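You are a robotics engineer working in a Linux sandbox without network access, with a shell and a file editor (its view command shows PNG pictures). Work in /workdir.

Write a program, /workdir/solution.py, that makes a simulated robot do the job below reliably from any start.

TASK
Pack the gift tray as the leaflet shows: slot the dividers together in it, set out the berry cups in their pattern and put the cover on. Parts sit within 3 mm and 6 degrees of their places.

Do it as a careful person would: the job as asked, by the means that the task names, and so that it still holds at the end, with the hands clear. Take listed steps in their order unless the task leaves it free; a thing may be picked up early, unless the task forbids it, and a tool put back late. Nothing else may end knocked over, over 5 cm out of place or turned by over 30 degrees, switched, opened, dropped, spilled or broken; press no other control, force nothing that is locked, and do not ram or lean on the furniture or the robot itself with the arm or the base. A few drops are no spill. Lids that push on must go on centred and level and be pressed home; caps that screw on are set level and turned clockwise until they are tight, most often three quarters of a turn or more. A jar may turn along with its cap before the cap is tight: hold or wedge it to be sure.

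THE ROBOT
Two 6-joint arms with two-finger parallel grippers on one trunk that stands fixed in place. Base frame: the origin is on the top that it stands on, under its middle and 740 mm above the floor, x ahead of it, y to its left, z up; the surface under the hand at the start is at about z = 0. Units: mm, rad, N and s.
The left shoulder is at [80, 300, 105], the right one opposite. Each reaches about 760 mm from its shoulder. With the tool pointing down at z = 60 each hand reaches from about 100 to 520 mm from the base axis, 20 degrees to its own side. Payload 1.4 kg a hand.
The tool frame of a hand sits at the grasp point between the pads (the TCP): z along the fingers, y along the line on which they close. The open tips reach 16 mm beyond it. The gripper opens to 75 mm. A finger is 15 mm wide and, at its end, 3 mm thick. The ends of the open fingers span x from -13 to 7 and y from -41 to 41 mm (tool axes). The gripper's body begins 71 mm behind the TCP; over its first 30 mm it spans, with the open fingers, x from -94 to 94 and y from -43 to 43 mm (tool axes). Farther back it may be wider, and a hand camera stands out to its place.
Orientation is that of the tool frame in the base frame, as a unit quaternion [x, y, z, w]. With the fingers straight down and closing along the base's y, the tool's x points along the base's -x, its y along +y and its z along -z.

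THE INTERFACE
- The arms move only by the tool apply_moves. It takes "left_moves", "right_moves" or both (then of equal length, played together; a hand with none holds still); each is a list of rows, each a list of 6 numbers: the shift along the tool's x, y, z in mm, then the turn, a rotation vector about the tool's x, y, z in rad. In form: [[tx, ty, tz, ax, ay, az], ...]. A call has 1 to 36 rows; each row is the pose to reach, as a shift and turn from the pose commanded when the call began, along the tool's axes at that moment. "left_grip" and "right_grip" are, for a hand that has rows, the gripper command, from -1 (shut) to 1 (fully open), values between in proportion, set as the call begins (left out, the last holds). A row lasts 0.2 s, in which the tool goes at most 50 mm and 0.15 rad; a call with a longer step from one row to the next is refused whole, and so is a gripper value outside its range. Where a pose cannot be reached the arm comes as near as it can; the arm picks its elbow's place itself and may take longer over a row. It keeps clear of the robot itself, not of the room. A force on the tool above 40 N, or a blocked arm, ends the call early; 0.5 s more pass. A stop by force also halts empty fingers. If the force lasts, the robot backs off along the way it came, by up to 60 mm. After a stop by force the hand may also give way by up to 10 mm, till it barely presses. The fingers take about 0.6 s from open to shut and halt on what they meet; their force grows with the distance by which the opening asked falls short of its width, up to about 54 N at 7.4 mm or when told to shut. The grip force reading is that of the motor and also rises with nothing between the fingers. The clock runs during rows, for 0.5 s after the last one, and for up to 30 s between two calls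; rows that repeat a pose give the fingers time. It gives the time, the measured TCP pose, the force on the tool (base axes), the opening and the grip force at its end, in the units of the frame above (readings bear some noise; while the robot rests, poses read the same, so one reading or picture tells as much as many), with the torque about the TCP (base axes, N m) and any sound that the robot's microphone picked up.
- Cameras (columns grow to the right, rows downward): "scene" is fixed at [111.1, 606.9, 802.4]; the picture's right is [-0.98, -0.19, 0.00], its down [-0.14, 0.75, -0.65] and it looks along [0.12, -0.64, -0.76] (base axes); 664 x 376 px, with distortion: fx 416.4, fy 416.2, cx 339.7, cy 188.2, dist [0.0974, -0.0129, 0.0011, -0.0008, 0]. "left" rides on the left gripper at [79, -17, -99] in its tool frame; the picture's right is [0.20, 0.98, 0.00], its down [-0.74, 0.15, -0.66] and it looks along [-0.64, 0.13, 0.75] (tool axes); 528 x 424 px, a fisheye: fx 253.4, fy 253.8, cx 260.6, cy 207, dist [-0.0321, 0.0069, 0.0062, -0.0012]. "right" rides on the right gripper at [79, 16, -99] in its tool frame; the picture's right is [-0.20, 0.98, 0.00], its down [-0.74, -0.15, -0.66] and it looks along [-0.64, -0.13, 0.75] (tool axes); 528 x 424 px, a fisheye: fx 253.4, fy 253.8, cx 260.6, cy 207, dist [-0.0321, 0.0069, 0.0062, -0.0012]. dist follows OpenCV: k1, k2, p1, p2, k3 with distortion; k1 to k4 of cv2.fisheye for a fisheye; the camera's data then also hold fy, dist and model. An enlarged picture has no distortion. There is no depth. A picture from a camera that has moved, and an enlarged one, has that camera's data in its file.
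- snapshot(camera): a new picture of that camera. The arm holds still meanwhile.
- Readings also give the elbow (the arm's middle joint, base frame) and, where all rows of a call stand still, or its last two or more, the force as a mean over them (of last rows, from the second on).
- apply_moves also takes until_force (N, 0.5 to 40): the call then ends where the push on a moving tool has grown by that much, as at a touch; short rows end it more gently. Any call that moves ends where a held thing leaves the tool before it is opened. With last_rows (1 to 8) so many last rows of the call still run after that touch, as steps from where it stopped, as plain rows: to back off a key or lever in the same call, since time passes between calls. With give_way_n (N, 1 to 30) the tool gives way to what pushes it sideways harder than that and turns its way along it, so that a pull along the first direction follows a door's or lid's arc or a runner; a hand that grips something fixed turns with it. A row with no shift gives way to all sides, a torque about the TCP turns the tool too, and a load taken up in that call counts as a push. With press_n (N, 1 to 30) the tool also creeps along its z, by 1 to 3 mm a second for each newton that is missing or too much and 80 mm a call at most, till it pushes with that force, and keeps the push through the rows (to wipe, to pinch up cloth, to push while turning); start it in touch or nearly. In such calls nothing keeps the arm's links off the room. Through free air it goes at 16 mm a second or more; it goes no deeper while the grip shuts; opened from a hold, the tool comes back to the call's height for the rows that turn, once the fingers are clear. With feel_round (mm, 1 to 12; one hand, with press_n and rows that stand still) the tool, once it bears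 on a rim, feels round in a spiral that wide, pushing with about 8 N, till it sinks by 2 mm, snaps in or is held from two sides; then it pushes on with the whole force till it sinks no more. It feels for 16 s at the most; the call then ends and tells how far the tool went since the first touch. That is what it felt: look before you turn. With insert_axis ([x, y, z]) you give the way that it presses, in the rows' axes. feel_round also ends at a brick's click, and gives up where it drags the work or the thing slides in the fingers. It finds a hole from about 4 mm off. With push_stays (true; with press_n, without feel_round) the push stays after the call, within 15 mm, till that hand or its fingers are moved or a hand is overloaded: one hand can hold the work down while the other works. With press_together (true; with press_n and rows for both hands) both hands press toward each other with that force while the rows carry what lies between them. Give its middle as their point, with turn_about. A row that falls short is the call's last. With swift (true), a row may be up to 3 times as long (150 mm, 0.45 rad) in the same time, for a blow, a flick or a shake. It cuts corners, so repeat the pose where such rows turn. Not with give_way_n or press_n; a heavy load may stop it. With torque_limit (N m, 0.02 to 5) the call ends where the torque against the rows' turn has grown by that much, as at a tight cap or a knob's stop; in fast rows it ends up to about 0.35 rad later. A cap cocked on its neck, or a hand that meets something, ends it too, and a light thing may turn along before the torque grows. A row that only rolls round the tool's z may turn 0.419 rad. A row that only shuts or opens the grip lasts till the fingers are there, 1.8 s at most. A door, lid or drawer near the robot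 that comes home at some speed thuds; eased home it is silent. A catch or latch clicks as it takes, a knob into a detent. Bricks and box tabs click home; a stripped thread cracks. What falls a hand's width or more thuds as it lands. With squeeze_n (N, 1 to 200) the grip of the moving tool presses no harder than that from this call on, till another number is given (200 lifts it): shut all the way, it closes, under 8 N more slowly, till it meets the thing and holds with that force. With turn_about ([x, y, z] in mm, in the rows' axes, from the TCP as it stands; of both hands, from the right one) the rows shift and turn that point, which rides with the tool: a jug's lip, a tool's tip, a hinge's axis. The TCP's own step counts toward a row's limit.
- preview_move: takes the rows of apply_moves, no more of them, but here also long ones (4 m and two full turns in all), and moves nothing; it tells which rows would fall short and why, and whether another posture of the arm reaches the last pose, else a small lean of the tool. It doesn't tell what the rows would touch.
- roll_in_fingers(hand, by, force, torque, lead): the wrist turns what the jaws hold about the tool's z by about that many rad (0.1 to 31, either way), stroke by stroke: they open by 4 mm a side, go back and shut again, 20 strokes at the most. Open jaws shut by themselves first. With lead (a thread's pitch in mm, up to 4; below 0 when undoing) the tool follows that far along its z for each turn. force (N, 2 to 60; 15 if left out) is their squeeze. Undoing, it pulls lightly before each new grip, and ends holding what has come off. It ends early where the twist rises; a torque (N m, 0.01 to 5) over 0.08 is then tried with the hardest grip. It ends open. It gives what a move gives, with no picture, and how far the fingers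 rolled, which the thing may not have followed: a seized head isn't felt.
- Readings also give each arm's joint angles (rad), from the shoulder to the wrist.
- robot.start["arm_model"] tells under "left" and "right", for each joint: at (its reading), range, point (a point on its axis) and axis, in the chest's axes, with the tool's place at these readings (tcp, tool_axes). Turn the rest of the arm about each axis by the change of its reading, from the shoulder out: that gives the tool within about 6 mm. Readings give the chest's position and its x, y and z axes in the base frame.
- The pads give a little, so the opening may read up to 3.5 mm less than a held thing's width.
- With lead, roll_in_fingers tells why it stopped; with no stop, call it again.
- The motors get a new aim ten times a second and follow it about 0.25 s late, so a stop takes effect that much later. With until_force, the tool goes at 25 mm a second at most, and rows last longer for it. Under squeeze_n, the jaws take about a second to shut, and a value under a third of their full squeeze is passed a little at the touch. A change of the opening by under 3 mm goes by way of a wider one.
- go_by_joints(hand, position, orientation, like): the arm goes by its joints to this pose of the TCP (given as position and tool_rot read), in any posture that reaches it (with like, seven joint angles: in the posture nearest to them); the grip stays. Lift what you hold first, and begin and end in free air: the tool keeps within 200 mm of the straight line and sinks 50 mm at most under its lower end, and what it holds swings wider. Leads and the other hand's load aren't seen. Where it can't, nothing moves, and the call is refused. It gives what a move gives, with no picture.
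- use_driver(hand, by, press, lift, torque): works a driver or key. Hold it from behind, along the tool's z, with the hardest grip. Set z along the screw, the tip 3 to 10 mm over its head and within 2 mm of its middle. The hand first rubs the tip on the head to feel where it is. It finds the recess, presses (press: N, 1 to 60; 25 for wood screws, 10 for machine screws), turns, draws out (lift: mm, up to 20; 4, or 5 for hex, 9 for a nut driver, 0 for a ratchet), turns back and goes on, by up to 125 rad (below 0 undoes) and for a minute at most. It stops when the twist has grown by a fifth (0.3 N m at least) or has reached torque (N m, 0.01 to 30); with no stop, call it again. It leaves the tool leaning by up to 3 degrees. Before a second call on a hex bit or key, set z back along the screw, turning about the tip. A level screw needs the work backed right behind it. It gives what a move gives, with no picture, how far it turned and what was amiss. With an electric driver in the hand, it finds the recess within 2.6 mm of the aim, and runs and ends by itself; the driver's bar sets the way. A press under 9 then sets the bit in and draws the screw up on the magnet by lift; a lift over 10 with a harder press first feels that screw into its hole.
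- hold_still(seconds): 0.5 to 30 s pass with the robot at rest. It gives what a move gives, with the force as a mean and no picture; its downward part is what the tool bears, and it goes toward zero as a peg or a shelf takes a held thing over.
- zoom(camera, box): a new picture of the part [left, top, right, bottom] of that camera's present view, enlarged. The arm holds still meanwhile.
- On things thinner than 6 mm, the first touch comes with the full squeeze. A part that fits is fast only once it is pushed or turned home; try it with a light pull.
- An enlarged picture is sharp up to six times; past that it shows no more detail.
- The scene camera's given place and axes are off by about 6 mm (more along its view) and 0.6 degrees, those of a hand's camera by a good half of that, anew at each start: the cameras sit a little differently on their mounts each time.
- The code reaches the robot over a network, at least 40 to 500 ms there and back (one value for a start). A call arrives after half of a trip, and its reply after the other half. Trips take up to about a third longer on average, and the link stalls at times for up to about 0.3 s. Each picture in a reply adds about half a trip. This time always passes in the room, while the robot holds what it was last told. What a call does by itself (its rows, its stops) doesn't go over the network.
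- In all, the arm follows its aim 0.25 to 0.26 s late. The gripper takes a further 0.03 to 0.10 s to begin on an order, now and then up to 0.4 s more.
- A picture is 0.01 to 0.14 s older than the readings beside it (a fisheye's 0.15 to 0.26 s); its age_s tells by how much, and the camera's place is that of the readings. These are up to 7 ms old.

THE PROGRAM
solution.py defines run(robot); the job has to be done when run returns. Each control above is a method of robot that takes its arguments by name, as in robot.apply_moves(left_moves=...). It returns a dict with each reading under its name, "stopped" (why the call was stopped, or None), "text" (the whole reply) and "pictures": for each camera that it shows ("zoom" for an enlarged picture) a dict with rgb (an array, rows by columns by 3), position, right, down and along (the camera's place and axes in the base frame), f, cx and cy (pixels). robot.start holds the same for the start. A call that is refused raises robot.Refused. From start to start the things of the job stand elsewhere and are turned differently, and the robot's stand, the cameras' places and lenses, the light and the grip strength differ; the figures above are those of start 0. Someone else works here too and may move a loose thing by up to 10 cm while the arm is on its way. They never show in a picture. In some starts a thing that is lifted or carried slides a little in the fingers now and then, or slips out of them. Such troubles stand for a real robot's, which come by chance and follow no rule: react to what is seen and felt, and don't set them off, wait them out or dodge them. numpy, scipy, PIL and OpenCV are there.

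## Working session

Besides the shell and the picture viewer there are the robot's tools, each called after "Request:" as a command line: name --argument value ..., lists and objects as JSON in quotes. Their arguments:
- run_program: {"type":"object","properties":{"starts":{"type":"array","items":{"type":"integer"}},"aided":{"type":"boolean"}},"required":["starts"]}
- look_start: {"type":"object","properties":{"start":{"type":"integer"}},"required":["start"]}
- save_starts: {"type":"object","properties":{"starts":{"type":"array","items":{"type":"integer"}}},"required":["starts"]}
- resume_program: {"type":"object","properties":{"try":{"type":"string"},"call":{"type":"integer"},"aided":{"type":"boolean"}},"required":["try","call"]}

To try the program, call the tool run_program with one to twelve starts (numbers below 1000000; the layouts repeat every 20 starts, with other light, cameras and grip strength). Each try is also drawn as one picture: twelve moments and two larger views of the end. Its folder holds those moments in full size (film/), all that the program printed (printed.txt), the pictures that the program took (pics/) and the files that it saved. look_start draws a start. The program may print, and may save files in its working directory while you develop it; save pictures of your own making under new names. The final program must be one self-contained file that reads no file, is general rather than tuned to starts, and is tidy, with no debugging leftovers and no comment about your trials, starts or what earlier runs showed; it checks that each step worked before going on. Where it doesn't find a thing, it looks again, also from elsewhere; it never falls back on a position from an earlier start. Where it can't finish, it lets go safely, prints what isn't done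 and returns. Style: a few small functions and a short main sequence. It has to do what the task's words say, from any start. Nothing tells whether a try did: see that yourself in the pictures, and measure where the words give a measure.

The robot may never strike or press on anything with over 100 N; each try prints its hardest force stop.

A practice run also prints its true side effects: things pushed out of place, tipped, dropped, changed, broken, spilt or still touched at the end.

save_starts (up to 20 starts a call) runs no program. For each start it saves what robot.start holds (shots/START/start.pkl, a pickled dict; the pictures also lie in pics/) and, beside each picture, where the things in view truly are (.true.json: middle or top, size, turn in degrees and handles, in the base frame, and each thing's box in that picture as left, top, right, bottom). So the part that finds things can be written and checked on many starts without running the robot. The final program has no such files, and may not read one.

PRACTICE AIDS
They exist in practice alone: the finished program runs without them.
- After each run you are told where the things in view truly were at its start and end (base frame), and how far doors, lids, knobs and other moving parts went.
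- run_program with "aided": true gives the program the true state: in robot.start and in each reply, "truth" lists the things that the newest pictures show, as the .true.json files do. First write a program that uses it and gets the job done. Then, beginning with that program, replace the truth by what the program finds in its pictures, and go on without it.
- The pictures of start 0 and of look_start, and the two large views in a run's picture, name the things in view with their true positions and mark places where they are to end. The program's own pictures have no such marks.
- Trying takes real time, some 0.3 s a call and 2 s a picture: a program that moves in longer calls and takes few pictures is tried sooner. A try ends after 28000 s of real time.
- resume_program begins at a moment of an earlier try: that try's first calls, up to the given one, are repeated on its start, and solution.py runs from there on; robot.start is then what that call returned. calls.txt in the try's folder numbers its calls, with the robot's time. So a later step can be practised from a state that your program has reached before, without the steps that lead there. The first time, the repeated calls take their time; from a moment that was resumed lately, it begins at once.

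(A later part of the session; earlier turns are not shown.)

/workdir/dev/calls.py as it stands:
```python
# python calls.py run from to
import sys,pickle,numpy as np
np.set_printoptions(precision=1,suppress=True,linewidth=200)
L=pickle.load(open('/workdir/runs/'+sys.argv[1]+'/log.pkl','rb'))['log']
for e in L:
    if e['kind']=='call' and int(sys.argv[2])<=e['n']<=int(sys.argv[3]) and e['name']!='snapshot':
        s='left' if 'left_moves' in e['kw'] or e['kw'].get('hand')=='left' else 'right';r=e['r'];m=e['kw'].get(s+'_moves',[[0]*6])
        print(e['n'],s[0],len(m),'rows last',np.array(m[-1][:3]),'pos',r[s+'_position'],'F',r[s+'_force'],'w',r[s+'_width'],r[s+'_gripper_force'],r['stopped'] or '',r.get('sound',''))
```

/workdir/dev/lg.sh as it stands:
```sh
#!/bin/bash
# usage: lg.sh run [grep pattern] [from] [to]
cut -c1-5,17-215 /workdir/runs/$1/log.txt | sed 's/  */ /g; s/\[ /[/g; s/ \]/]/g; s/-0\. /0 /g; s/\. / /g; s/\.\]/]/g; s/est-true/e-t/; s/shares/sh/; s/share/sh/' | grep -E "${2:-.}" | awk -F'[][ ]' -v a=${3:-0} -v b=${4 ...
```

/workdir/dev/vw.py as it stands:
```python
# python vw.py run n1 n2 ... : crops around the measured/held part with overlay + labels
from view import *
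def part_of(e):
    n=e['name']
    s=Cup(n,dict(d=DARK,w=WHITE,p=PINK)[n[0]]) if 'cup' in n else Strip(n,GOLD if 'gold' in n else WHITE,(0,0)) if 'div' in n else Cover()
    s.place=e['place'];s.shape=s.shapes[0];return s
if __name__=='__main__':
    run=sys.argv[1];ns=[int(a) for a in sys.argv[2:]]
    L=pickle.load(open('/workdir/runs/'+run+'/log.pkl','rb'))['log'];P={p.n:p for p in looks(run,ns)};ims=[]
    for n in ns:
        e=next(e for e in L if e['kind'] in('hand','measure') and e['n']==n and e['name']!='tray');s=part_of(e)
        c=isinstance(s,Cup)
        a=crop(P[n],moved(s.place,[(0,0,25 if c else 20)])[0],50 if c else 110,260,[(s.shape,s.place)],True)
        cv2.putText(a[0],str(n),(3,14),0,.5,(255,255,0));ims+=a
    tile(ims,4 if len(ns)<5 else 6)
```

Request:
run_program --starts '[21,22,24,25,27,31,33,34]' --aided true

```text
start 21: the program ran to its end; ended at 537 s after 275 calls; force stops 0; side effects: none; picture: runs/021_start21/film.png
truly, at the start (base frame, mm): divider strip middle [215.0, 435.0, 26.0], turned -90.0 degrees; divider strip middle [260.0, 435.0, 26.0], turned -90.0 degrees; divider strip middle [430.0, 180.0, 26.0], turned -90.0 degrees; divider strip middle [475.0, 180.0, 26.0], turned -90.0 degrees; berry cup middle [138.0, 105.0, 25.0], turned 8.0 degrees; berry cup middle [327.0, -154.0, 37.0], turned 92.0 degrees; berry cup middle [220.0, -94.0, 37.0], turned 14.0 degrees; berry cup middle [458.0, -182.0, 37.0], turned 21.0 degrees; berry cup middle [135.0, 41.0, 25.0], turned -34.0 degrees; berry cup middle [387.0, -228.0, 25.0], turned -170.0 degrees; berry cup middle [462.0, -113.0, 37.0], turned -136.0 degrees; berry cup middle [149.0, -154.0, 25.0], turned -96.0 degrees; berry cup middle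 [349.0, -64.0, 37.0], turned -64.0 degrees; gift cover middle [400.0, 435.0, 56.0], turned -90.0 degrees; gift tray parts board middle [340.0, 180.0, 12.0], turned -90.0 degrees; gift tray middle [290.0, 180.0, 29.0], turned -90.0 degrees
truly, at the end (base frame, mm): divider strip middle [262.0, 180.0, 31.0], turned -90.0 degrees; divider strip middle [319.0, 179.0, 31.0], turned 90.0 degrees; divider strip middle [301.0, 190.0, 46.0], turned -9.0 degrees; divider strip middle [475.0, 180.0, 26.0], turned -90.0 degrees; berry cup middle [138.0, 105.0, 25.0], turned 8.0 degrees; berry cup middle [327.0, -154.0, 37.0], turned 92.0 degrees; berry cup middle [220.0, -94.0, 37.0], turned 14.0 degrees; berry cup middle [458.0, -182.0, 37.0], turned 21.0 degrees; berry cup middle [135.0, 41.0, 25.0], turned -34.0 degrees; berry cup middle [387.0, -228.0, 25.0], turned -170.0 degrees; berry cup middle [462.0, -113.0, 37.0], turned -136.0 degrees; berry cup middle [149.0, -154.0, 25.0], turned -96.0 degrees; berry cup middle [349.0, -64.0, 37.0], turned -64.0 degrees; gift cover middle [401.0, 435.0, 56.0], turned -90.0 degrees; gift tray middle [290.0, 179.0, 29.0], turned -90.0 degrees; gift tray parts board middle [340.0, 180.0, 12.0], turned -90.0 degrees
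Not done: white dividers (the white divider is not in its place).

start 22: the program ran to its end; ended at 266 s after 117 calls; force stops 0; side effects: none; picture: runs/021_start22/film.png
truly, at the start (base frame, mm): divider strip middle [215.0, 335.0, 26.0], turned -90.0 degrees; divider strip middle [260.0, 335.0, 26.0], turned -90.0 degrees; divider strip middle [430.0, 80.0, 26.0], turned -90.0 degrees; divider strip middle [475.0, 80.0, 26.0], turned -90.0 degrees; berry cup middle [308.0, -169.0, 37.0], turned -108.0 degrees; berry cup middle [422.0, -228.0, 37.0], turned 22.0 degrees; berry cup middle [130.0, 9.0, 25.0], turned -17.0 degrees; berry cup middle [258.0, -249.0, 37.0], turned -17.0 degrees; berry cup middle [129.0, 220.0, 19.0], turned -97.0 degrees; berry cup middle [416.0, -312.0, 25.0], turned 126.0 degrees; berry cup middle [134.0, -117.0, 25.0], turned -71.0 degrees; berry cup middle [460.0, -67.0, 37.0], turned -77.0 degrees; berry cup middle [215.0, -135.0, 37.0], turned -23.0 degrees; gift cover middle [400.0, 432.0, 56.0], turned 96.0 degrees; gift tray parts board middle [340.0, 80.0, 12.0], turned -90.0 degrees; gift tray middle [290.0, 80.0, 29.0], turned -90.0 degrees
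truly, at the end (base frame, mm): divider strip middle [215.0, 335.0, 26.0], turned -90.0 degrees; divider strip middle [250.0, -24.0, 16.0], turned 0.0 degrees; divider strip middle [430.0, 80.0, 26.0], turned -90.0 degrees; divider strip middle [475.0, 80.0, 26.0], turned -90.0 degrees; berry cup middle [308.0, -169.0, 37.0], turned -108.0 degrees; berry cup middle [422.0, -228.0, 37.0], turned 22.0 degrees; berry cup middle [130.0, 9.0, 25.0], turned -17.0 degrees; berry cup middle [258.0, -249.0, 37.0], turned -17.0 degrees; berry cup middle [129.0, 220.0, 19.0], turned -97.0 degrees; berry cup middle [416.0, -312.0, 25.0], turned 126.0 degrees; berry cup middle [134.0, -117.0, 25.0], turned -71.0 degrees; berry cup middle [460.0, -67.0, 37.0], turned -77.0 degrees; berry cup middle [215.0, -135.0, 37.0], turned -23.0 degrees; gift cover middle [400.0, 432.0, 56.0], turned 96.0 degrees; truffle middle [200.0, 783.0, 8.0], turned 36.0 degrees; gift tray middle [290.0, 80.0, 29.0], turned -90.0 degrees
Not done: gold dividers, white dividers (the gold divider is not in its place).

start 24: the program ran to its end; ended at 1159 s after 796 calls; force stops 0; side effects: none; picture: runs/021_start24/film.png
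truly, at the start (base frame, mm): divider strip middle [215.0, 435.0, 26.0], turned -90.0 degrees; divider strip middle [260.0, 435.0, 26.0], turned -90.0 degrees; divider strip middle [430.0, 180.0, 26.0], turned -90.0 degrees; divider strip middle [475.0, 180.0, 26.0], turned -90.0 degrees; berry cup middle [463.0, -35.0, 37.0], turned -119.0 degrees; berry cup middle [145.0, 32.0, 25.0], turned -150.0 degrees; berry cup middle [286.0, -112.0, 37.0], turned -73.0 degrees; berry cup middle [142.0, -54.0, 25.0], turned -32.0 degrees; berry cup middle [217.0, -234.0, 21.0], turned 166.0 degrees; berry cup middle [314.0, -252.0, 19.0], turned -5.0 degrees; berry cup middle [382.0, -213.0, 25.0], turned -25.0 degrees; berry cup middle [214.0, -79.0, 37.0], turned 150.0 degrees; gift cover middle [400.0, 435.0, 56.0], turned -90.0 degrees; gift tray parts board middle [340.0, 180.0, 12.0], turned -90.0 degrees; gift tray middle [290.0, 180.0, 29.0], turned -90.0 degrees; gift tray leaflet middle [623.0, 175.0, 133.0], turned -90.0 degrees
truly, at the end (base frame, mm): divider strip middle [216.0, 342.0, 19.0], turned -35.0 degrees; divider strip middle [319.0, 180.0, 31.0], turned -90.0 degrees; divider strip middle [430.0, 180.0, 26.0], turned -90.0 degrees; divider strip middle [475.0, 180.0, 26.0], turned -90.0 degrees; berry cup middle [463.0, -35.0, 37.0], turned -119.0 degrees; berry cup middle [145.0, 32.0, 25.0], turned -150.0 degrees; berry cup middle [286.0, -112.0, 37.0], turned -72.0 degrees; berry cup middle [142.0, -54.0, 25.0], turned -32.0 degrees; berry cup middle [217.0, -234.0, 21.0], turned 166.0 degrees; berry cup middle [314.0, -252.0, 19.0], turned -5.0 degrees; berry cup middle [382.0, -213.0, 25.0], turned -25.0 degrees; berry cup middle [214.0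, -79.0, 37.0], turned 150.0 degrees; gift cover middle [392.0, 450.0, 56.0], turned -90.0 degrees; gift tray middle [290.0, 180.0, 29.0], turned -90.0 degrees; gift tray parts board middle [340.0, 180.0, 12.0], turned -90.0 degrees
Not done: gold dividers, white dividers (the gold divider is not in its place).

start 25: the program ran to its end; ended at 517 s after 300 calls; force stops 0; side effects: none; picture: runs/021_start25/film.png
truly, at the start (base frame, mm): divider strip middle [215.0, 385.0, 26.0], turned -90.0 degrees; divider strip middle [260.0, 385.0, 26.0], turned -90.0 degrees; divider strip middle [430.0, 130.0, 26.0], turned -90.0 degrees; divider strip middle [475.0, 130.0, 26.0], turned -90.0 degrees; berry cup middle [448.0, -57.0, 37.0], turned -66.0 degrees; berry cup middle [322.0, -106.0, 37.0], turned 54.0 degrees; berry cup middle [240.0, -43.0, 37.0], turned 108.0 degrees; berry cup middle [407.0, -128.0, 37.0], turned -14.0 degrees; berry cup middle [137.0, 166.0, 25.0], turned -26.0 degrees; berry cup middle [255.0, -274.0, 25.0], turned -48.0 degrees; berry cup middle [174.0, -258.0, 25.0], turned -136.0 degrees; berry cup middle [468.0, -207.0, 37.0], turned 27.0 degrees; berry cup middle [136.0, -183.0, 25.0], turned -43.0 degrees; gift cover middle [373.0, 397.0, 56.0], turned -90.0 degrees; gift tray parts board middle [340.0, 130.0, 12.0], turned -90.0 degrees; gift tray middle [290.0, 130.0, 29.0], turned -90.0 degrees
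truly, at the end (base frame, mm): divider strip middle [318.0, 130.0, 31.0], turned -90.0 degrees; divider strip middle [273.0, 366.0, 19.0], turned -71.0 degrees; divider strip middle [430.0, 130.0, 26.0], turned -90.0 degrees; divider strip middle [475.0, 130.0, 26.0], turned -90.0 degrees; berry cup middle [448.0, -57.0, 37.0], turned -66.0 degrees; berry cup middle [322.0, -106.0, 37.0], turned 54.0 degrees; berry cup middle [240.0, -43.0, 37.0], turned 108.0 degrees; berry cup middle [407.0, -128.0, 37.0], turned -14.0 degrees; berry cup middle [137.0, 166.0, 25.0], turned -26.0 degrees; berry cup middle [255.0, -274.0, 25.0], turned -48.0 degrees; berry cup middle [174.0, -258.0, 25.0], turned -136.0 degrees; berry cup middle [468.0, -207.0, 37.0], turned 27.0 degrees; berry cup middle [136.0, -183.0, 25.0], turned -43.0 degrees; gift cover middle [260.0, 625.0, 44.0], turned 0.0 degrees; gift tray middle [290.0, 130.0, 29.0], turned -90.0 degrees; gift tray parts board middle [340.0, 130.0, 12.0], turned -90.0 degrees
Not done: gold dividers, white dividers (the gold divider is not in its place).

start 27: the program ran to its end; ended at 886 s after 433 calls; force stops 0; side effects: none; picture: runs/021_start27/film.png
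truly, at the start (base frame, mm): divider strip middle [215.0, 435.0, 26.0], turned -90.0 degrees; divider strip middle [260.0, 435.0, 26.0], turned -90.0 degrees; divider strip middle [430.0, 180.0, 26.0], turned -90.0 degrees; divider strip middle [475.0, 180.0, 26.0], turned -90.0 degrees; berry cup middle [132.0, -30.0, 25.0], turned 77.0 degrees; berry cup middle [415.0, -224.0, 25.0], turned 102.0 degrees; berry cup middle [363.0, -53.0, 37.0], turned 165.0 degrees; berry cup middle [452.0, -133.0, 37.0], turned -150.0 degrees; berry cup middle [144.0, 213.0, 25.0], turned -85.0 degrees; berry cup middle [269.0, -119.0, 37.0], turned 57.0 degrees; berry cup middle [289.0, -30.0, 37.0], turned 101.0 degrees; berry cup middle [203.0, -136.0, 37.0], turned 8.0 degrees; berry cup middle [307.0, -228.0, 25.0], turned 124.0 degrees; gift cover middle [456.0, 516.0, 53.0], turned 80.0 degrees; gift tray parts board middle [340.0, 180.0, 12.0], turned -90.0 degrees; gift tray middle [290.0, 180.0, 29.0], turned -90.0 degrees
truly, at the end (base frame, mm): divider strip middle [418.0, 185.0, 49.0], turned 1.0 degrees; divider strip middle [419.0, 128.0, 48.0], turned -179.0 degrees; divider strip middle [402.0, 149.0, 61.0], turned 75.0 degrees; berry cup middle [132.0, -30.0, 25.0], turned 77.0 degrees; berry cup middle [415.0, -224.0, 25.0], turned 102.0 degrees; berry cup middle [363.0, -53.0, 37.0], turned 165.0 degrees; berry cup middle [452.0, -133.0, 37.0], turned -150.0 degrees; berry cup middle [144.0, 213.0, 25.0], turned -85.0 degrees; berry cup middle [269.0, -119.0, 37.0], turned 57.0 degrees; berry cup middle [289.0, -30.0, 37.0], turned 101.0 degrees; berry cup middle [203.0, -136.0, 37.0], turned 8.0 degrees; berry cup middle [307.0, -228.0, 25.0],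 turned 124.0 degrees; gift cover middle [591.0, 591.0, 51.0], turned 75.0 degrees; gift tray parts board middle [340.0, 180.0, 12.0], turned -90.0 degrees; gift tray middle [419.0, 156.0, 46.0], turned -179.0 degrees
Not done: white dividers (it found no way there; nothing moved).

start 31: the program ran to its end; ended at 325 s after 158 calls; force stops 0; side effects: none; picture: runs/021_start31/film.png
truly, at the start (base frame, mm): divider strip middle [215.0, 435.0, 26.0], turned -90.0 degrees; divider strip middle [260.0, 435.0, 26.0], turned -90.0 degrees; divider strip middle [430.0, 180.0, 26.0], turned -90.0 degrees; divider strip middle [475.0, 180.0, 26.0], turned -90.0 degrees; berry cup middle [113.0, 18.0, 19.0], turned 94.0 degrees; berry cup middle [469.0, 4.0, 37.0], turned 40.0 degrees; berry cup middle [237.0, 43.0, 37.0], turned 73.0 degrees; berry cup middle [316.0, -109.0, 37.0], turned -84.0 degrees; berry cup middle [131.0, -142.0, 25.0], turned -83.0 degrees; berry cup middle [472.0, -95.0, 37.0], turned 137.0 degrees; berry cup middle [412.0, -181.0, 37.0], turned -55.0 degrees; berry cup middle [326.0, -2.0, 37.0], turned -95.0 degrees; berry cup middle [326.0, -229.0, 25.0], turned -113.0 degrees; gift cover middle [380.0, 469.0, 56.0], turned -85.0 degrees; gift tray parts board middle [340.0, 180.0, 12.0], turned -90.0 degrees; gift tray middle [290.0, 180.0, 29.0], turned -90.0 degrees
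truly, at the end (base frame, mm): divider strip middle [318.0, 178.0, 31.0], turned 90.0 degrees; divider strip middle [261.0, 178.0, 31.0], turned -90.0 degrees; divider strip middle [323.0, 184.0, 46.0], turned -27.0 degrees; divider strip middle [475.0, 180.0, 26.0], turned -90.0 degrees; berry cup middle [113.0, 18.0, 19.0], turned 94.0 degrees; berry cup middle [469.0, 4.0, 37.0], turned 40.0 degrees; berry cup middle [237.0, 43.0, 37.0], turned 73.0 degrees; berry cup middle [316.0, -109.0, 37.0], turned -84.0 degrees; berry cup middle [131.0, -142.0, 25.0], turned -83.0 degrees; berry cup middle [472.0, -95.0, 37.0], turned 136.0 degrees; berry cup middle [412.0, -181.0, 37.0], turned -56.0 degrees; berry cup middle [326.0, -2.0, 37.0], turned -95.0 degrees; berry cup middle [326.0, -229.0, 25.0], turned -113.0 degrees; gift cover middle [380.0, 469.0, 56.0], turned -85.0 degrees; gift tray middle [289.0, 179.0, 29.0], turned -90.0 degrees; gift tray parts board middle [340.0, 180.0, 12.0], turned -90.0 degrees
Not done: white dividers (the white divider is not in its place).

start 33: the program ran to its end; ended at 583 s after 284 calls; force stops 0; side effects: none; picture: runs/021_start33/film.png
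truly, at the start (base frame, mm): divider strip middle [215.0, 335.0, 26.0], turned -90.0 degrees; divider strip middle [260.0, 335.0, 26.0], turned -90.0 degrees; divider strip middle [430.0, 80.0, 26.0], turned -90.0 degrees; divider strip middle [475.0, 80.0, 26.0], turned -90.0 degrees; berry cup middle [119.0, -77.0, 19.0], turned 54.0 degrees; berry cup middle [445.0, -315.0, 25.0], turned -101.0 degrees; berry cup middle [148.0, 14.0, 25.0], turned 99.0 degrees; berry cup middle [297.0, -158.0, 37.0], turned 146.0 degrees; berry cup middle [150.0, 169.0, 25.0], turned -37.0 degrees; berry cup middle [443.0, -250.0, 37.0], turned -11.0 degrees; berry cup middle [287.0, -246.0, 37.0], turned -52.0 degrees; berry cup middle [410.0, -58.0, 37.0], turned 158.0 degrees; berry cup middle [471.0, -122.0, 37.0], turned 166.0 degrees; gift cover middle [396.0, 290.0, 56.0], turned 89.0 degrees; gift tray parts board middle [340.0, 80.0, 12.0], turned -90.0 degrees; gift tray middle [290.0, 80.0, 29.0], turned -90.0 degrees
truly, at the end (base frame, mm): divider strip middle [215.0, 335.0, 26.0], turned -90.0 degrees; divider strip middle [319.0, 80.0, 44.0], turned -90.0 degrees; divider strip middle [430.0, 80.0, 26.0], turned -90.0 degrees; divider strip middle [475.0, 80.0, 26.0], turned -90.0 degrees; berry cup middle [119.0, -77.0, 19.0], turned 54.0 degrees; berry cup middle [445.0, -315.0, 25.0], turned -101.0 degrees; berry cup middle [148.0, 14.0, 25.0], turned 99.0 degrees; berry cup middle [297.0, -158.0, 37.0], turned 146.0 degrees; berry cup middle [150.0, 169.0, 25.0], turned -37.0 degrees; berry cup middle [443.0, -250.0, 37.0], turned -11.0 degrees; berry cup middle [287.0, -246.0, 37.0], turned -52.0 degrees; berry cup middle [410.0, -58.0, 37.0],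 turned 158.0 degrees; berry cup middle [471.0, -122.0, 37.0], turned 166.0 degrees; gift cover middle [396.0, 290.0, 56.0], turned 89.0 degrees; truffle middle [200.0, 783.0, 8.0], turned 36.0 degrees; truffle middle [300.0, 788.0, 8.0], turned 126.0 degrees
Not done: gold dividers, white dividers (the gold divider is not in its place).

start 34: the program ran to its end; ended at 307 s after 171 calls; force stops 0; side effects: gt gold strip is still touched; gt gold strip does not stay where it was left; picture: runs/021_start34/film.png
truly, at the start (base frame, mm): divider strip middle [215.0, 435.0, 26.0], turned -90.0 degrees; divider strip middle [260.0, 435.0, 26.0], turned -90.0 degrees; divider strip middle [430.0, 180.0, 26.0], turned -90.0 degrees; divider strip middle [475.0, 180.0, 26.0], turned -90.0 degrees; berry cup middle [307.0, -96.0, 37.0], turned 28.0 degrees; berry cup middle [123.0, 56.0, 25.0], turned -174.0 degrees; berry cup middle [307.0, 32.0, 37.0], turned -59.0 degrees; berry cup middle [127.0, -137.0, 25.0], turned 2.0 degrees; berry cup middle [323.0, 326.0, 37.0], turned -137.0 degrees; berry cup middle [361.0, -212.0, 25.0], turned 135.0 degrees; berry cup middle [455.0, -57.0, 37.0], turned 42.0 degrees; berry cup middle [150.0, -26.0, 25.0], turned -51.0 degrees; berry cup middle [431.0, -220.0, 21.0], turned 11.0 degrees; gift cover middle [435.0, 533.0, 54.0], turned 162.0 degrees; gift tray parts board middle [340.0, 180.0, 12.0], turned -90.0 degrees; gift tray middle [290.0, 180.0, 29.0], turned -90.0 degrees
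truly, at the end (base frame, mm): divider strip middle [259.0, 179.0, 48.0], turned 90.0 degrees; divider strip middle [315.0, 179.0, 35.0], turned 90.0 degrees; divider strip middle [430.0, 180.0, 26.0], turned -90.0 degrees; divider strip middle [475.0, 180.0, 26.0], turned -90.0 degrees; berry cup middle [307.0, -96.0, 37.0], turned 28.0 degrees; berry cup middle [123.0, 56.0, 25.0], turned -174.0 degrees; berry cup middle [307.0, 32.0, 37.0], turned -59.0 degrees; berry cup middle [127.0, -137.0, 25.0], turned 2.0 degrees; berry cup middle [323.0, 326.0, 37.0], turned -137.0 degrees; berry cup middle [361.0, -212.0, 25.0], turned 135.0 degrees; berry cup middle [455.0, -57.0, 37.0], turned 42.0 degrees; berry cup middle [150.0, -26.0, 25.0], turned -51.0 degrees; berry cup middle [431.0, -220.0, 21.0], turned 11.0 degrees; gift cover middle [435.0, 533.0, 53.0], turned 162.0 degrees; gift tray middle [287.0, 178.0, 33.0], turned -90.0 degrees; gift tray parts board middle [340.0, 180.0, 12.0], turned -90.0 degrees
Not done: gold dividers, white dividers (it found no way there; nothing moved).
.from_matrix(here[:3, :3]).as_quat().tolist())
                            ^^^^^^^^^^^^^^^^^^^^^^^^^^^^^^^^^^^^^^^^^^^^^^^^^^^^^^^^^^^^^^^^^^
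  File "solution.py", line 1459, in call
    t0 = _time.time(); r = getattr(s._r, name)(**kw); _state['in ' + name] = _state.get('in ' + name, 0) + _time.time() - t0
                           ~~~~~~~~~~~~~~~~~~~^^^^^^
           ~~~~~~~~~~~~^^
Refused: it found no way there; nothing moved
```

```bash
cd /workdir/dev; for s in 21 22 25 31; do echo == $s; ./lg.sh 021_start$s 'DROP|FIND|PICK|HANDOVER|DONE|FAILED|NOT HOME|!!|END' | uniq -f1 | awk '!s[substr($0,6)]++' | head -42; done
```

```text
== 21
[29 PICK gold divider [-30 255 12 0 0 90] 2 goals cost 16 left tilt 0
[42 DROP gold divider 1.0 12 [28 -1 73 10 -9 -90]
[43 !! apply_moves stopped in row 30 (left hand): the arm was blocked (forearm on something outside); the commanded pose is now the measured one []
[52 FIND gold divider ok lean 89 [30.7 16.7 35.6 89.3 -1.2 17.3] e-t [0.19 -0.1 0.88] tilt 88 yaw 10.0
[52 PICK gold divider [31 17 36 89 -1 17] 20 goals cost 61 left OTHERGRIP tilt 12
[71 HANDOVER
[73 !! apply_moves stopped in row 6 (left hand): the held thing left the tool; the commanded pose is now the measured one []
[75 FAILED the gold divider is not in the hand
[81 FIND gold divider ok lean 91 [-29.1 -170 15.7 -6.4 -125.5 122.3] e-t [-0.61 0.11 2.35] tilt 90 yaw -6.0
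[81 PICK gold divider [-29 -170 16 -6 -125 122] 20 goals cost 64 left OTHERGRIP tilt 1
[97 PICK gold divider [0 -181 97 45 8 19] 2 goals cost inf right tilt 50
[97 FAILED no hand can reach the gold divider
[97 FAILED the gold divider can't be set down as it is held
[106 FIND gold divider ok lean 91 [-1.5 -181.9 13.4 90.2 15.7 15.9] e-t [-0.73 -0.03 0.08] tilt 90 yaw 20.0
[106 PICK gold divider [-2 -182 13 90 16 16] 20 goals cost 68 left OTHERGRIP tilt 1
[119 HANDOVER
[122 PICK gold divider [1 -111 97 45 9 19] 2 goals cost 31 right tilt 49
[145 NOT HOME 3.8
[147 FAILED the gold divider can't be set down as it is held
[157 FIND gold divider ok lean 9 [28 1.6 32.9 6.9 -6.7 89.6] e-t [-0.99 -0.5 2.72] tilt 9 yaw 90.0
[157 PICK gold divider [28 2 33 7 -7 90] 2 goals cost 16 left tilt 9
[179 DONE gold divider [28.5 0] 0.18
[179 PICK gold divider [-75 255 12 0 0 90] 2 goals cost 16 left tilt 0
[190 DROP gold divider 0.5 -6 [-52 127 60 1 9 -180]
[199 FIND gold divider ok lean 90 [-50.4 127.5 13.9 21.4 115 115.9] e-t [-0.33 -0.44 0.98] tilt 90 yaw -21.0
[199 PICK gold divider [-50 128 14 21 115 116] 20 goals cost 62 left OTHERGRIP tilt 1
[213 PICK gold divider [-58 -180 97 44 16 37] 2 goals cost 28 right tilt 50
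[249 DONE gold divider [-28.5 0] 0.13
[254 PICK white divider [140 0 12 0 0 90] 2 goals cost 16 left tilt 0
[265 DROP white divider 0.9 12 [14 25 67 12 0 -9]
[274 FIND white divider ok lean 92 [12.3 24 47.8 -10.5 -124.3 120.7] e-t [-1.03 0.16 1.41] tilt 90 yaw -9.0
[274 PICK white divider [12 24 48 -10 -124 121] 2 goals cost inf left tilt 91
[274 FAILED no hand can reach the white divider
[274 FAILED the white divider is not in its place
[275 END cpu 92 {'in go_by_joints': 3, 'in apply_moves': 254, 'in snapshot': 61}
== 22
[28 PICK gold divider [-30 255 12 0 0 90] 2 goals cost 16 left tilt 0
[41 DROP gold divider 0.9 -12 [22 25 79 -10 8 -72]
[50 FIND gold divider ok lean 83 [24.3 21.7 32.3 63.5 72.4 93.9] e-t [-0.5 -0.04 0.08] tilt 86 yaw 109.0
[50 PICK gold divider [24 22 32 64 72 94] 20 goals cost 60 left OTHERGRIP tilt 13
[64 HANDOVER
[68 PICK gold divider [-53 -71 107 43 14 5] 2 goals cost 27 right tilt 43
[79 FAILED the fingers have missed the gold divider
[79 FAILED the gold divider can't be set down as it is held
[89 FIND gold divider ok lean 113 [-42.1 -90.2 27.5 0 -149.7 99.8] e-t [-2.15 -0.17 5.11] tilt 105 yaw 0.0
[89 PICK gold divider [-42 -90 27 0 -150 100] 20 goals cost 77 left OTHERGRIP tilt 27
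[108 FAILED the fingers have missed the gold divider
[116 FIND gold divider ok lean 112 [-40.7 -91.3 23.2 112.3 -0.6 0.2] e-t [-0.74 -0.25 1.91] tilt 104 yaw 0.0
[116 PICK gold divider [-41 -91 23 112 -1 0] 2 goals cost inf left tilt 111
[116 FAILED no hand can reach the gold divider
[116 FAILED the gold divider is not in its place
[117 END cpu 75 {'in go_by_joints': 1, 'in apply_moves': 109, 'in snapshot': 32}
== 25
[29 PICK gold divider [-75 255 12 0 0 90] 2 goals cost 16 left tilt 0
[41 DROP gold divider 0.5 -12 [-24 127 82 1 19 -179]
[50 FIND gold divider ok lean 99 [-21.9 127.2 40 34.6 113.3 91.9] e-t [0.13 -0.33 0.73] tilt 98 yaw -39.0
[50 PICK gold divider [-22 127 40 35 113 92] 20 goals cost 67 left OTHERGRIP tilt 12
[61 HANDOVER
[64 PICK gold divider [-5 -129 68 45 9 19] 2 goals cost 27 right tilt 46
[92 NOT HOME 12.4
[109 NOT HOME 4.9
[111 FAILED the gold divider can't be set down as it is held
[121 FIND gold divider ok lean 10 [27.5 6.6 32.2 8.3 -6.9 90] e-t [-0.26 0.23 0.97] tilt 10 yaw -90.0
[121 PICK gold divider [28 7 32 8 -7 90] 2 goals cost 17 left tilt 2
[143 DONE gold divider [28.5 0] 0.14
[143 PICK cover [82 266 12 0 0 0] 56 goals cost 171 left tilt 15
[210 PICK gold divider [-30 255 12 0 0 90] 2 goals cost 16 left tilt 0
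[222 DROP gold divider 0.1 6 [-30 230 68 4 6 108]
[231 FIND gold divider ok lean 32 [-28.8 232.3 13.1 22.1 29.5 103.4] e-t [0.34 0.41 1.02] tilt 33 yaw -73.0
[231 PICK cover [102 224 13 0 0 -0] 56 goals cost 173 left tilt 15
[299 PICK gold divider [-29 232 13 22 30 103] 2 goals cost inf left tilt 38
[299 FAILED no hand can reach the gold divider
[299 FAILED the gold divider is not in its place
[300 END cpu 80 {'in go_by_joints': 1, 'in apply_moves': 242, 'in snapshot': 65}
== 31
[28 PICK gold divider [-75 255 12 0 0 90] 2 goals cost 16 left tilt 0
[41 DROP gold divider 0.5 0 [-23 128 80 0 0 -0]
[50 FIND gold divider ok lean 1 [-22.4 126.5 14.2 0.4 -0.6 -0.5] e-t [-0.52 -0.57 2.17] tilt 0 yaw 180.0
[50 PICK gold divider [-22 127 14 0 -1 -1] 2 goals cost 16 left tilt 1
[71 DONE gold divider [28.5 0] 0.10
[71 PICK gold divider [-30 255 12 0 0 90] 2 goals cost 19 left tilt 11
[82 DROP gold divider 0.3 12 [-30 178 74 4 16 143]
[91 FIND gold divider ok lean 95 [-27.8 179.9 26.2 47 108.7 104.1] e-t [-0.87 -0.47 0.04] tilt 96 yaw -41.0
[91 PICK gold divider [-28 180 26 47 109 104] 20 goals cost 59 left OTHERGRIP tilt 8
[106 HANDOVER
[110 PICK gold divider [-2 -179 100 45 8 19] 2 goals cost 27 right tilt 49
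[130 DONE gold divider [-28.5 0] 0.14
[135 PICK white divider [140 0 12 0 0 90] 2 goals cost 16 left tilt 0
[148 DROP white divider 0.7 12 [42 19 68 12 -3 -27]
[157 FIND white divider ok lean 92 [38.9 16.5 47.6 -27.4 -114.4 110.5] e-t [-0.42 0.01 1.12] tilt 90 yaw -27.0
[157 PICK white divider [39 16 48 -27 -114 111] 2 goals cost inf left tilt 92
[157 FAILED no hand can reach the white divider
[157 FAILED the white divider is not in its place
[158 END cpu 74 {'in go_by_joints': 1, 'in apply_moves': 142, 'in snapshot': 44}
```

```bash
cd /workdir/dev; for s in 24 27 33 34; do echo == $s; ./lg.sh 021_start$s 'DROP|FIND|PICK|HANDOVER|DONE|FAILED|NOT HOME|!!|END' | uniq -f1 | awk '!s[substr($0,6)]++' | head -36 | cut -c1-150; done
```

```text
== 24
[29 PICK gold divider [-30 255 12 0 0 90] 2 goals cost 16 left tilt 0
[40 DROP gold divider 0.7 12 [10 76 69 12 -4 -36]
[49 FIND gold divider ok lean 105 [6.6 69.2 41 -26.6 -121.2 88.4] e-t [-0.2 0.16 0.53] tilt 106 yaw 147.0
[49 PICK gold divider [7 69 41 -27 -121 88] 20 goals cost 58 left OTHERGRIP tilt 18
[61 HANDOVER
[64 PICK gold divider [1 -182 97 45 8 19] 2 goals cost 56 right tilt 50
[89 NOT HOME 10.0
[91 FAILED the gold divider can't be set down as it is held
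[101 FIND gold divider ok lean 9 [33.2 8.4 34.5 5 -9.2 88.4] e-t [-0.53 1.2 3.32] tilt 11 yaw -91.0
[101 PICK gold divider [33 8 35 5 -9 88] 2 goals cost 16 left tilt 9
[120 DONE gold divider [28.5 0] 0.27
[120 PICK gold divider [-75 255 12 0 0 90] 2 goals cost 16 left tilt 0
[130 DROP gold divider 0.3 0 [-62 178 62 0 1 144]
[139 FIND gold divider ok lean 116 [-65.4 172.1 24.8 -43.1 -131.8 82.1] e-t [0.18 0 -0.4] tilt 117 yaw -36.0
[139 PICK cover [108 254 13 0 0 -0] 56 goals cost 172 left tilt 15
[186 PICK cover [104 269 13 0 0 0] 56 goals cost 172 left tilt 15
[245 PICK cover [103 270 13 0 0 0] 56 goals cost 172 left tilt 15
[290 PICK cover [104 269 13 0 0 -0] 56 goals cost 172 left tilt 15
[340 PICK cover [103 269 13 0 0 -0] 56 goals cost 172 left tilt 15
[466 PICK cover [103 269 13 0 0 0] 56 goals cost 172 left tilt 15
[527 PICK cover [104 269 13 0 1 -180] 56 goals cost 172 left tilt 15
[595 PICK cover [103 269 13 0 1 -180] 56 goals cost 172 left tilt 15
[663 PICK cover [102 270 13 0 1 -180] 56 goals cost 172 left tilt 15
[728 PICK cover [104 270 13 0 -1 180] 56 goals cost 172 left tilt 15
[795 FAILED the gold divider is not in its place
[796 END cpu 96 {'in go_by_joints': 1, 'in apply_moves': 564, 'in snapshot': 138}
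== 27
[28 PICK gold divider [-30 255 12 0 0 90] 2 goals cost 16 left tilt 0
[40 DROP gold divider 0.9 0 [22 25 78 1 0 -108]
[41 !! apply_moves stopped in row 35 (left hand): the arm was blocked (forearm on something outside); the commanded pose is now the measured one []
[51 FIND gold divider ok lean 83 [50.2 -59.1 38 34 88 87.8] e-t [-0.22 -0.38 0.76] tilt 85 yaw -58.0
[51 PICK gold divider [50 -59 38 34 88 88] 20 goals cost 60 left OTHERGRIP tilt 16
[66 HANDOVER
[69 PICK gold divider [-59 -180 97 44 16 38] 2 goals cost 29 right tilt 50
[96 DONE gold divider [28.5 0] 0.07
[96 PICK gold divider [-75 255 12 0 0 90] 2 goals cost 16 left tilt 0
[109 DROP gold divider 0.9 -12 [-33 25 61 -7 12 -108]
[110 !! apply_moves stopped in row 32 (left hand): the arm was blocked (forearm on something outside); the commanded pose is now the measured one []
[119 FIND gold divider ok lean 91 [-18.2 29.6 46.9 89.9 17.2 17.9] e-t [-0.88 -0.36 0.66] tilt 90 yaw 22.0
[119 PICK gold divider [-18 30 47 90 17 18] 20 goals cost 56 left OTHERGRIP tilt 1
[130 HANDOVER
[133 PICK gold divider [4 -179 97 46 1 -0] 2 goals cost 30 right tilt 49
[170 NOT HOME 6.4
[172 FAILED the gold divider can't be set down as it is held
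[182 FIND gold divider ok lean 10 [-25.8 10.1 34 8.4 -7.4 89.7] e-t [-0.63 -0.34 2.77] tilt 10 yaw 90.0
[182 PICK gold divider [-26 10 34 8 -7 90] 2 goals cost 16 left tilt 1
[202 DONE gold divider [-28.5 0] 0.22
[206 PICK white divider [140 0 12 0 0 90] 2 goals cost 16 left tilt 0
[216 DROP white divider 1.0 6 [0 29 65 5 1 0]
[225 FIND white divider ok lean 5 [0.2 30.1 20.4 4.5 -0.5 -0.3] e-t [0.1 0.03 3.38] tilt 0 yaw 0.0
[225 PICK white divider [0 30 20 5 -1 -0] 2 goals cost 16 left tilt 5
[230 FAILED something has been moved
[236 FIND white divider ok lean 4 [-0.1 29.9 20.9 4.4 -0.6 -0.3] e-t [-0.19 -0.12 3.85] tilt 0 yaw 0.0
[236 PICK white divider [0 30 21 4 -1 -0] 2 goals cost 16 left tilt 4
[254 NOT HOME 12.2
[283 !! apply_moves None ['right hand out of reach, approached as far as the arm can: row 17 (row 17: the arm would meet the other arm; short by 7.0 m
[286 !! apply_moves None ['right hand out of reach, approached as far as the arm can: row 1 (row 1: the arm would meet the other arm; short by 10.0 mm
[322 FAILED the tray was not found
[329 NOT HOME 13.0
[361 !! apply_moves None ['right hand out of reach, approached as far as the arm can: row 17 (row 17: the arm would meet the other arm; short by 11.0 
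[364 !! apply_moves None ['right hand out of reach, approached as far as the arm can: row 3 (row 3: the arm would meet the other arm; short by 5.0 mm 
[375 !! apply_moves None ['left hand out of reach, approached as far as the arm can: row 14 (row 14: the arm would meet the other arm; short by 30.0 m
[377 !! apply_moves None ['left hand out of reach, approached as far as the arm can: row 2 (row 2: the arm would meet the other arm; short by 6.0 mm a
== 33
[28 PICK gold divider [-30 255 12 0 0 90] 2 goals cost 16 left tilt 0
[40 DROP gold divider 0.7 6 [11 76 80 6 -2 -36]
[49 FIND gold divider ok lean 105 [8.4 70.3 41 -26.2 -122 88.6] e-t [-0.26 0.16 0.38] tilt 106 yaw 148.0
[49 PICK gold divider [8 70 41 -26 -122 89] 20 goals cost 56 left OTHERGRIP tilt 18
[61 HANDOVER
[64 PICK gold divider [-2 -153 97 45 1 -1] 2 goals cost 26 right tilt 46
[87 NOT HOME 5.9
[89 FAILED the gold divider can't be set down as it is held
[99 FIND gold divider ok lean 7 [30 3.7 52.5 5.8 -5.4 89.8] e-t [1.1 1.95 22.37] tilt 9 yaw -90.0
[99 PICK gold divider [30 4 52 6 -5 90] 2 goals cost 17 left tilt 4
[112 FAILED the fingers have missed the gold divider
[118 FIND gold divider ok lean 7 [29.9 2.4 52.1 5.5 5.9 -90] e-t [0.96 0.65 21.96] tilt 9 yaw -90.0
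[118 PICK gold divider [30 2 52 6 6 -90] 2 goals cost 18 right tilt 18
[140 FIND gold divider ok lean 7 [30 0.5 51.4 5.9 -5.8 89.7] e-t [0.99 -1.32 21.26] tilt 9 yaw -90.0
[140 PICK gold divider [30 1 51 6 -6 90] 2 goals cost 18 left tilt 4
[158 FIND gold divider ok lean 8 [29.8 -0.1 50.6 6 6 -90] e-t [0.84 -1.97 20.48] tilt 9 yaw -90.0
[158 PICK gold divider [30 0 51 6 6 -90] 2 goals cost 19 right tilt 19
[177 FIND gold divider ok lean 8 [29.8 -2.6 49.6 6 -6.5 89.6] e-t [0.76 -4.49 19.43] tilt 9 yaw -90.0
[177 PICK gold divider [30 -3 50 6 -6 90] 2 goals cost 20 left tilt 3
[193 FIND gold divider ok lean 8 [29.7 -1.2 49.5 6.2 6.1 -90.1] e-t [0.69 -3.14 19.33] tilt 9 yaw -90.0
[193 PICK gold divider [30 -1 49 6 6 -90] 2 goals cost 20 left tilt 3
[209 FIND gold divider ok lean 8 [29.6 -0.6 48.8 6 6 -90] e-t [0.64 -2.42 18.66] tilt 9 yaw -90.0
[209 PICK gold divider [30 -1 49 6 6 -90] 2 goals cost 21 right tilt 19
[229 FIND gold divider ok lean 8 [29.7 -2.9 48.1 6.2 -6.3 89.6] e-t [0.64 -4.86 18] tilt 9 yaw -90.0
[229 PICK gold divider [30 -3 48 6 -6 90] 2 goals cost 22 left tilt 3
[247 FIND gold divider ok lean 8 [29.5 -0.8 48 6.1 6.4 -90.1] e-t [0.57 -2.75 17.88] tilt 9 yaw -90.0
[247 PICK gold divider [30 -1 48 6 6 -90] 2 goals cost 23 right tilt 19
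[268 FIND gold divider ok lean 8 [29.6 -0.6 47.3 6.3 -6.6 89.6] e-t [0.59 -2.59 17.18] tilt 9 yaw -90.0
[268 PICK gold divider [30 -1 47 6 -7 90] 2 goals cost 23 right tilt 19
[283 FAILED the gold divider is not in its place
[284 END cpu 32 {'in go_by_joints': 1, 'in apply_moves': 231, 'in snapshot': 71}
== 34
[29 PICK gold divider [-30 255 12 0 0 90] 2 goals cost 16 left tilt 0
[41 DROP gold divider 0.7 6 [11 75 77 3 -8 -144]
[50 FIND gold divider ok lean 90 [5.9 69.2 33.1 15.8 123.7 -124.7] e-t [-0.25 0.21 1.12] tilt 91 yaw -5.0
[50 PICK gold divider [6 69 33 16 124 -125] 20 goals cost 59 left OTHERGRIP tilt 10
[63 HANDOVER
[66 PICK gold divider [-6 -105 98 45 8 19] 2 goals cost 29 right tilt 49
[98 DONE gold divider [28.5 0] 0.25
[98 PICK gold divider [-75 255 12 0 0 90] 2 goals cost 16 left tilt 0
[111 DROP gold divider 0.7 12 [-43 75 82 5 -15 -143]
[120 FIND gold divider ok lean 89 [-49.2 90.5 46.7 88.9 8.5 8.3] e-t [0.42 -0.28 0.85] tilt 90 yaw 11.0
[120 PICK gold divider [-49 90 47 89 9 8] 20 goals cost 56 left OTHERGRIP tilt 1
[131 HANDOVER
[134 PICK gold divider [-8 -105 99 45 8 19] 2 goals cost 27 right tilt 49
[158 NOT HOME 4.0
[161 !! apply_moves None ['left hand out of reach, approached as far as the arm can: row 9 (row 9: the arm would meet the other arm; short by 16.0 mm 
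[164 !! apply_moves None ['left hand out of reach, approached as far as the arm can: row 1 (row 1: the arm would meet the other arm; short by 23.0 mm 
[167 !! apply_moves None ['left hand out of reach, approached as far as the arm can: row 1 (row 1: the arm would meet the other arm; short by 24.0 mm 
[169 FAILED the gold divider can't be set down as it is held
[170 !! apply_moves None ['right hand out of reach, approached as far as the arm can: row 3 (row 3: the arm would meet the other arm; short by 4.0 mm 
[171 END cpu 21 {'in go_by_joints': 3, 'in apply_moves': 156, 'in snapshot': 42}
```

```bash
cd /workdir/dev; ./lg.sh 021_start33 'inhand|PICK|PUT|NOT|FAIL|measure' 50 92; python calls.py 021_start33 76 89; ./lg.sh 021_start24 'inhand|PICK|PUT|NOT|FAIL|measure' 62 92;  ./lg.sh 021_start34 'inhand|PICK|PUT|NOT|FAIL|measure' 132 170
```

```text
[52 measure gold divider True sh 0.99 [7.68 69.47 41.92 104.84 -21.77 -32.24] e-t [-1.04 -0.63 1.31] tilt 106 yaw 148.0
[54 measure gold divider True sh 0.99 [7.55 69.31 42.19 104.98 -21.56 -32.35] e-t [-1.16 -0.8 1.57] tilt 106 yaw 148.0
[61 inhand sh [0.98] w 27.5 [47.89 14.01 -9.21 89.98 -1.36 1.62] place [7.84 68.4 77.97 104.56 -23.07 -31.04] e-t [-0.85 -1.71 2.33] tilt 106 yaw 149.0
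[64 inhand sh [0.83] w 27.5 [48.18 13.99 -10.05 89.99 -0.98 1.15] place [-2.36 -152.93 97.49 45.35 0.65 -0.61] e-t [-0.27 -0.89 0.33] tilt 46 yaw 180.0
[64 PICK gold divider [-2 -153 97 45 1 -1] 2 goals cost 26 right tilt 46
[67 measure gold divider True sh 0.72 [-2.57 -150.92 99.54 45.9 0.74 -0.59] e-t [-0.47 1.03 2.29] tilt 46 yaw 180.0
[69 measure gold divider True sh 0.59 [-2.82 -150.34 100.3 46.55 0.83 -0.56] e-t [-0.69 2.49 2.92] tilt 46 yaw 180.0
[78 inhand sh [0.94] w 1.5 [-7.67 -0.12 -29.83 -0.06 11.25 0.26] place [-3.52 -153.77 132.02 45.95 1.05 -0.66] e-t [-0.35 -0.83 0.75] tilt 46 yaw 180.0
[78 PUT gold divider 2 right tilt 47
[83 inhand sh [0.97] w 1.5 [-7.62 -0.35 -29.71 -0.27 11.04 0.22] place [28.29 0.56 47.68 0.09 -0.23 90] e-t [-0.73 -0.49 0.68] tilt 0 yaw -90.0
[87 NOT HOME 5.9
[89 inhand sh [0.95] w 1.3 [-5.86 -0.37 -30.87 -0.39 6.11 -0.04] place [29.61 4.32 52.75 4.24 -6.93 89.31] e-t [-0.82 -0.41 0.63] tilt 10 yaw -90.0
[89 FAILED the gold divider can't be set down as it is held
[89 PUT gold divider 2 right tilt 13
[89 FAILED the gold divider can't be set down as it is held
76 l 23 rows last [  79.9  337.8 -366. ] pos [179.1, 450.5, 165.8] F [0.3, -0.2, 1.3] w 39.6 0.0  
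77 r 6 rows last [ -6.6  23.9 -24.6] pos [292.9, -92.1, 147.6] F [-0.3, 0.2, -0.8] w 1.5 26.0  
79 r 23 rows last [ -2.4  84.6 174.1] pos [321.4, 89.1, 87.5] F [-0.9, -2.5, -0.9] w 1.5 26.1  
80 r 3 rows last [0.9 0.7 4.3] pos [322.3, 89.0, 81.8] F [0.8, 0.3, -0.3] w 1.5 26.0  
81 r 3 rows last [ 0.3 -0.4  0.3] pos [323.7, 89.8, 81.3] F [-0.1, 1.4, -0.1] w 1.5 26.0  
82 r 3 rows last [-0.  0. -0.] pos [323.4, 89.6, 80.4] F [-0.3, -1.6, -1.0] w 1.5 25.4  
84 r 28 rows last [ 6.1  2.5 31.8] pos [322.9, 91.5, 66.0] F [1.3, 1.4, 4.6] w 1.3 25.0  
85 r 20 rows last [ 0.3 -0.   3.1] pos [322.6, 91.5, 64.0] F [1.3, 0.3, 9.4] w 1.3 25.4  
86 r 26 rows last [1.6 0.3 8.9] pos [322.4, 91.4, 63.5] F [0.3, 1.8, 10.1] w 1.3 25.6  
87 r 3 rows last [ -6.7  -1.5 -26.5] pos [322.6, 91.8, 65.1] F [-1.1, -2.9, -0.5] w 1.3 25.2  
88 r 14 rows last [ -4.8  -1.8 -21.5] pos [323.0, 91.1, 86.5] F [0.5, -0.4, -1.2] w 1.3 25.6  
[64 inhand sh [0.78] w 27.4 [48.21 14.07 -9.35 89.99 -1.33 1.37] place [0.72 -182.06 96.81 45.21 8.22 18.61] e-t [0.18 0.53 1.58] tilt 47 yaw -161.0
[64 PICK gold divider [1 -182 97 45 8 19] 2 goals cost 56 right tilt 50
[67 measure gold divider True sh 0.69 [2.32 -181.63 97.22 45.85 8.92 17.88] e-t [1.88 0.86 1.86] tilt 47 yaw -161.0
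[69 measure gold divider True sh 0.68 [2.28 -181.68 97.3 46.14 9.02 17.77] e-t [1.85 0.76 1.88] tilt 47 yaw -161.0
[77 inhand sh [0.98] w 1.2 [-0.48 -0.14 -34.86 -0.12 21.08 0.03] place [-1.79 -184.05 128.91 46.15 9.14 17.44] e-t [-0.23 0.38 0.48] tilt 47 yaw -161.0
[77 PUT gold divider 2 right tilt 50
[83 inhand sh [0.98] w 1.4 [-0.95 -0.26 -34.31 -0.2 22.82 0.13] place [25.62 -9.54 42.9 -2.45 1.79 90.46] e-t [-0.48 3.12 0.88] tilt 4 yaw -90.0
[89 inhand sh [0.98] w 1.4 [-0.84 -0.29 -34.7 -0.28 23.01 0.02] place [25.59 -4.38 41.75 -0.6 1.77 89.8] e-t [-2.23 -0.02 -8.25] tilt 1 yaw -91.0
[89 NOT HOME 10.0
[91 inhand sh [0.98] w 1.4 [-1.17 -0.36 -34.72 -0.37 23.37 -0.05] place [25.75 -6.31 50.03 -0.51 1.24 89.43] e-t [-0.13 0.96 0.03] tilt 2 yaw -91.0
[91 FAILED the gold divider can't be set down as it is held
[91 PUT gold divider 2 right tilt 22
[91 FAILED the gold divider can't be set down as it is held
[134 inhand sh [0.78] w 27.6 [-44.57 14.64 -10.74 90.04 -0.52 -0.22] place [-7.83 -105.35 98.64 45.09 8.39 18.96] e-t [0.68 0.27 0.43] tilt 46 yaw 20.0
[134 PICK gold divider [-8 -105 99 45 8 19] 2 goals cost 27 right tilt 49
[137 measure gold divider True sh 0.70 [-8.19 -105.56 98.71 45.71 8.3 19.22] e-t [0.34 -0.04 0.39] tilt 46 yaw 20.0
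[139 measure gold divider True sh 0.71 [-8.02 -105.76 98.57 45.89 8.25 19.21] e-t [0.51 -0.26 0.22] tilt 46 yaw 20.0
[149 inhand sh [0.79] w 1.9 [-1.84 -0.11 -32.25 -0.03 22.23 0.24] place [-8.67 -106.71 131.25 45.71 8.47 19.36] e-t [-0.09 -0.16 0.93] tilt 46 yaw 21.0
[149 PUT gold divider 2 right tilt 50
[154 inhand sh [0.98] w 1.9 [-1.48 -0.2 -31.95 -0.09 21.64 0.28] place [-28.93 -0.59 48.33 0.26 -0.28 90.13] e-t [0.07 -0.68 0.33] tilt 0 yaw 90.0
[158 NOT HOME 4.0
[160 inhand sh [0.79] w 1.9 [0.62 -0.24 -32.06 -0.12 17.47 -0.05] place [-32.44 -3.82 39.64 3.17 -2.76 89.43] e-t [0.62 0.26 1.61] tilt 5 yaw 90.0
[169 PUT gold divider 2 right tilt 21
[169 FAILED the gold divider can't be set down as it is held
```

```bash
cd /workdir/dev; for r in ../runs/019_* ../runs/02[01]_*; do r=$(basename $r); echo $r $(./lg.sh $r 'PUT.*divider|NOT HOME|DONE.*divider' | sed 's/^\[[0-9]* //; s/PUT \(.\)[a-z]* divider [0-9]* \(.\)[a-z]* tilt /\1\2/; s/NOT HOME/X/; s/DONE.*\] /ok/' | uniq | head -22 | tr '\n' ' '); done; python vw.py 021_start33 78 83 89; cp ../m.png /tmp/a.png
```

```text
019_start10 gl0 ok0.12 gl0 ok0.15 wr15 ok0.14 wr15 ok0.16 X 3.0
019_start12 gl0 ok0.14 gl0 ok0.11 wl0 ok0.09 wl15 ok0.42
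019_start13 gl0 ok0.13 gl0 ok0.15 wl0 ok0.11 wl1 ok0.13
019_start16 gl0
019_start17 gl0 ok0.09 gl0 ok0.21 wl0 ok0.13 wl1 ok0.21
019_start2 gl0 ok0.11 gl0 ok0.15 wl0 ok0.15 wl0 ok0.08
019_start20 gl15 X 4.9 ok0.08 gl0 ok0.15 wr15 ok0.10
019_start3 gr1 ok0.25 gr0 ok0.16 wr1 ok0.10 wr1 ok0.11 X 3.2 X 7.9
019_start4 gl1 ok0.13 gl1
019_start9 gl0 X 5.2 ok0.13 gl0 ok0.10 wl1 ok0.14 wl0 ok0.12 X 1.0
020_start21
020_start22 gl54 gl45 gl44
020_start24 gl44 gl45 gl44 gl45 gl44 gl45
020_start26 gl1 ok0.52 gl6 ok0.31 wl44 wl48 X 4.7 ok0.96 wl46 wl44 ok0.13
020_start27 gl6 ok0.10 gl44 gl45
020_start31 gl1 ok0.26 gl44 gl45 gr24 X 5.6 ok0.22
021_start21 gl44 gr49 X 3.8 gr24 gl9 ok0.18 gr50 ok0.13
021_start22 gl45
021_start24 gr50 X 10.0 gr22 gl10 ok0.27
021_start25 gr45 X 12.4 X 4.9 gr15 gl1 ok0.14
021_start27 gr50 ok0.07 gr48 X 6.4 gr26 gl1 ok0.22 wl5 X 12.2 wl4 X 13.0 wl16 X 19.5 X 19.7 X 20.2 X 20.3
021_start31 gl1 ok0.10 gr50 ok0.14
021_start33 gr47 X 5.9 gr13
021_start34 gr51 ok0.25 gr50 X 4.0 gr21
```

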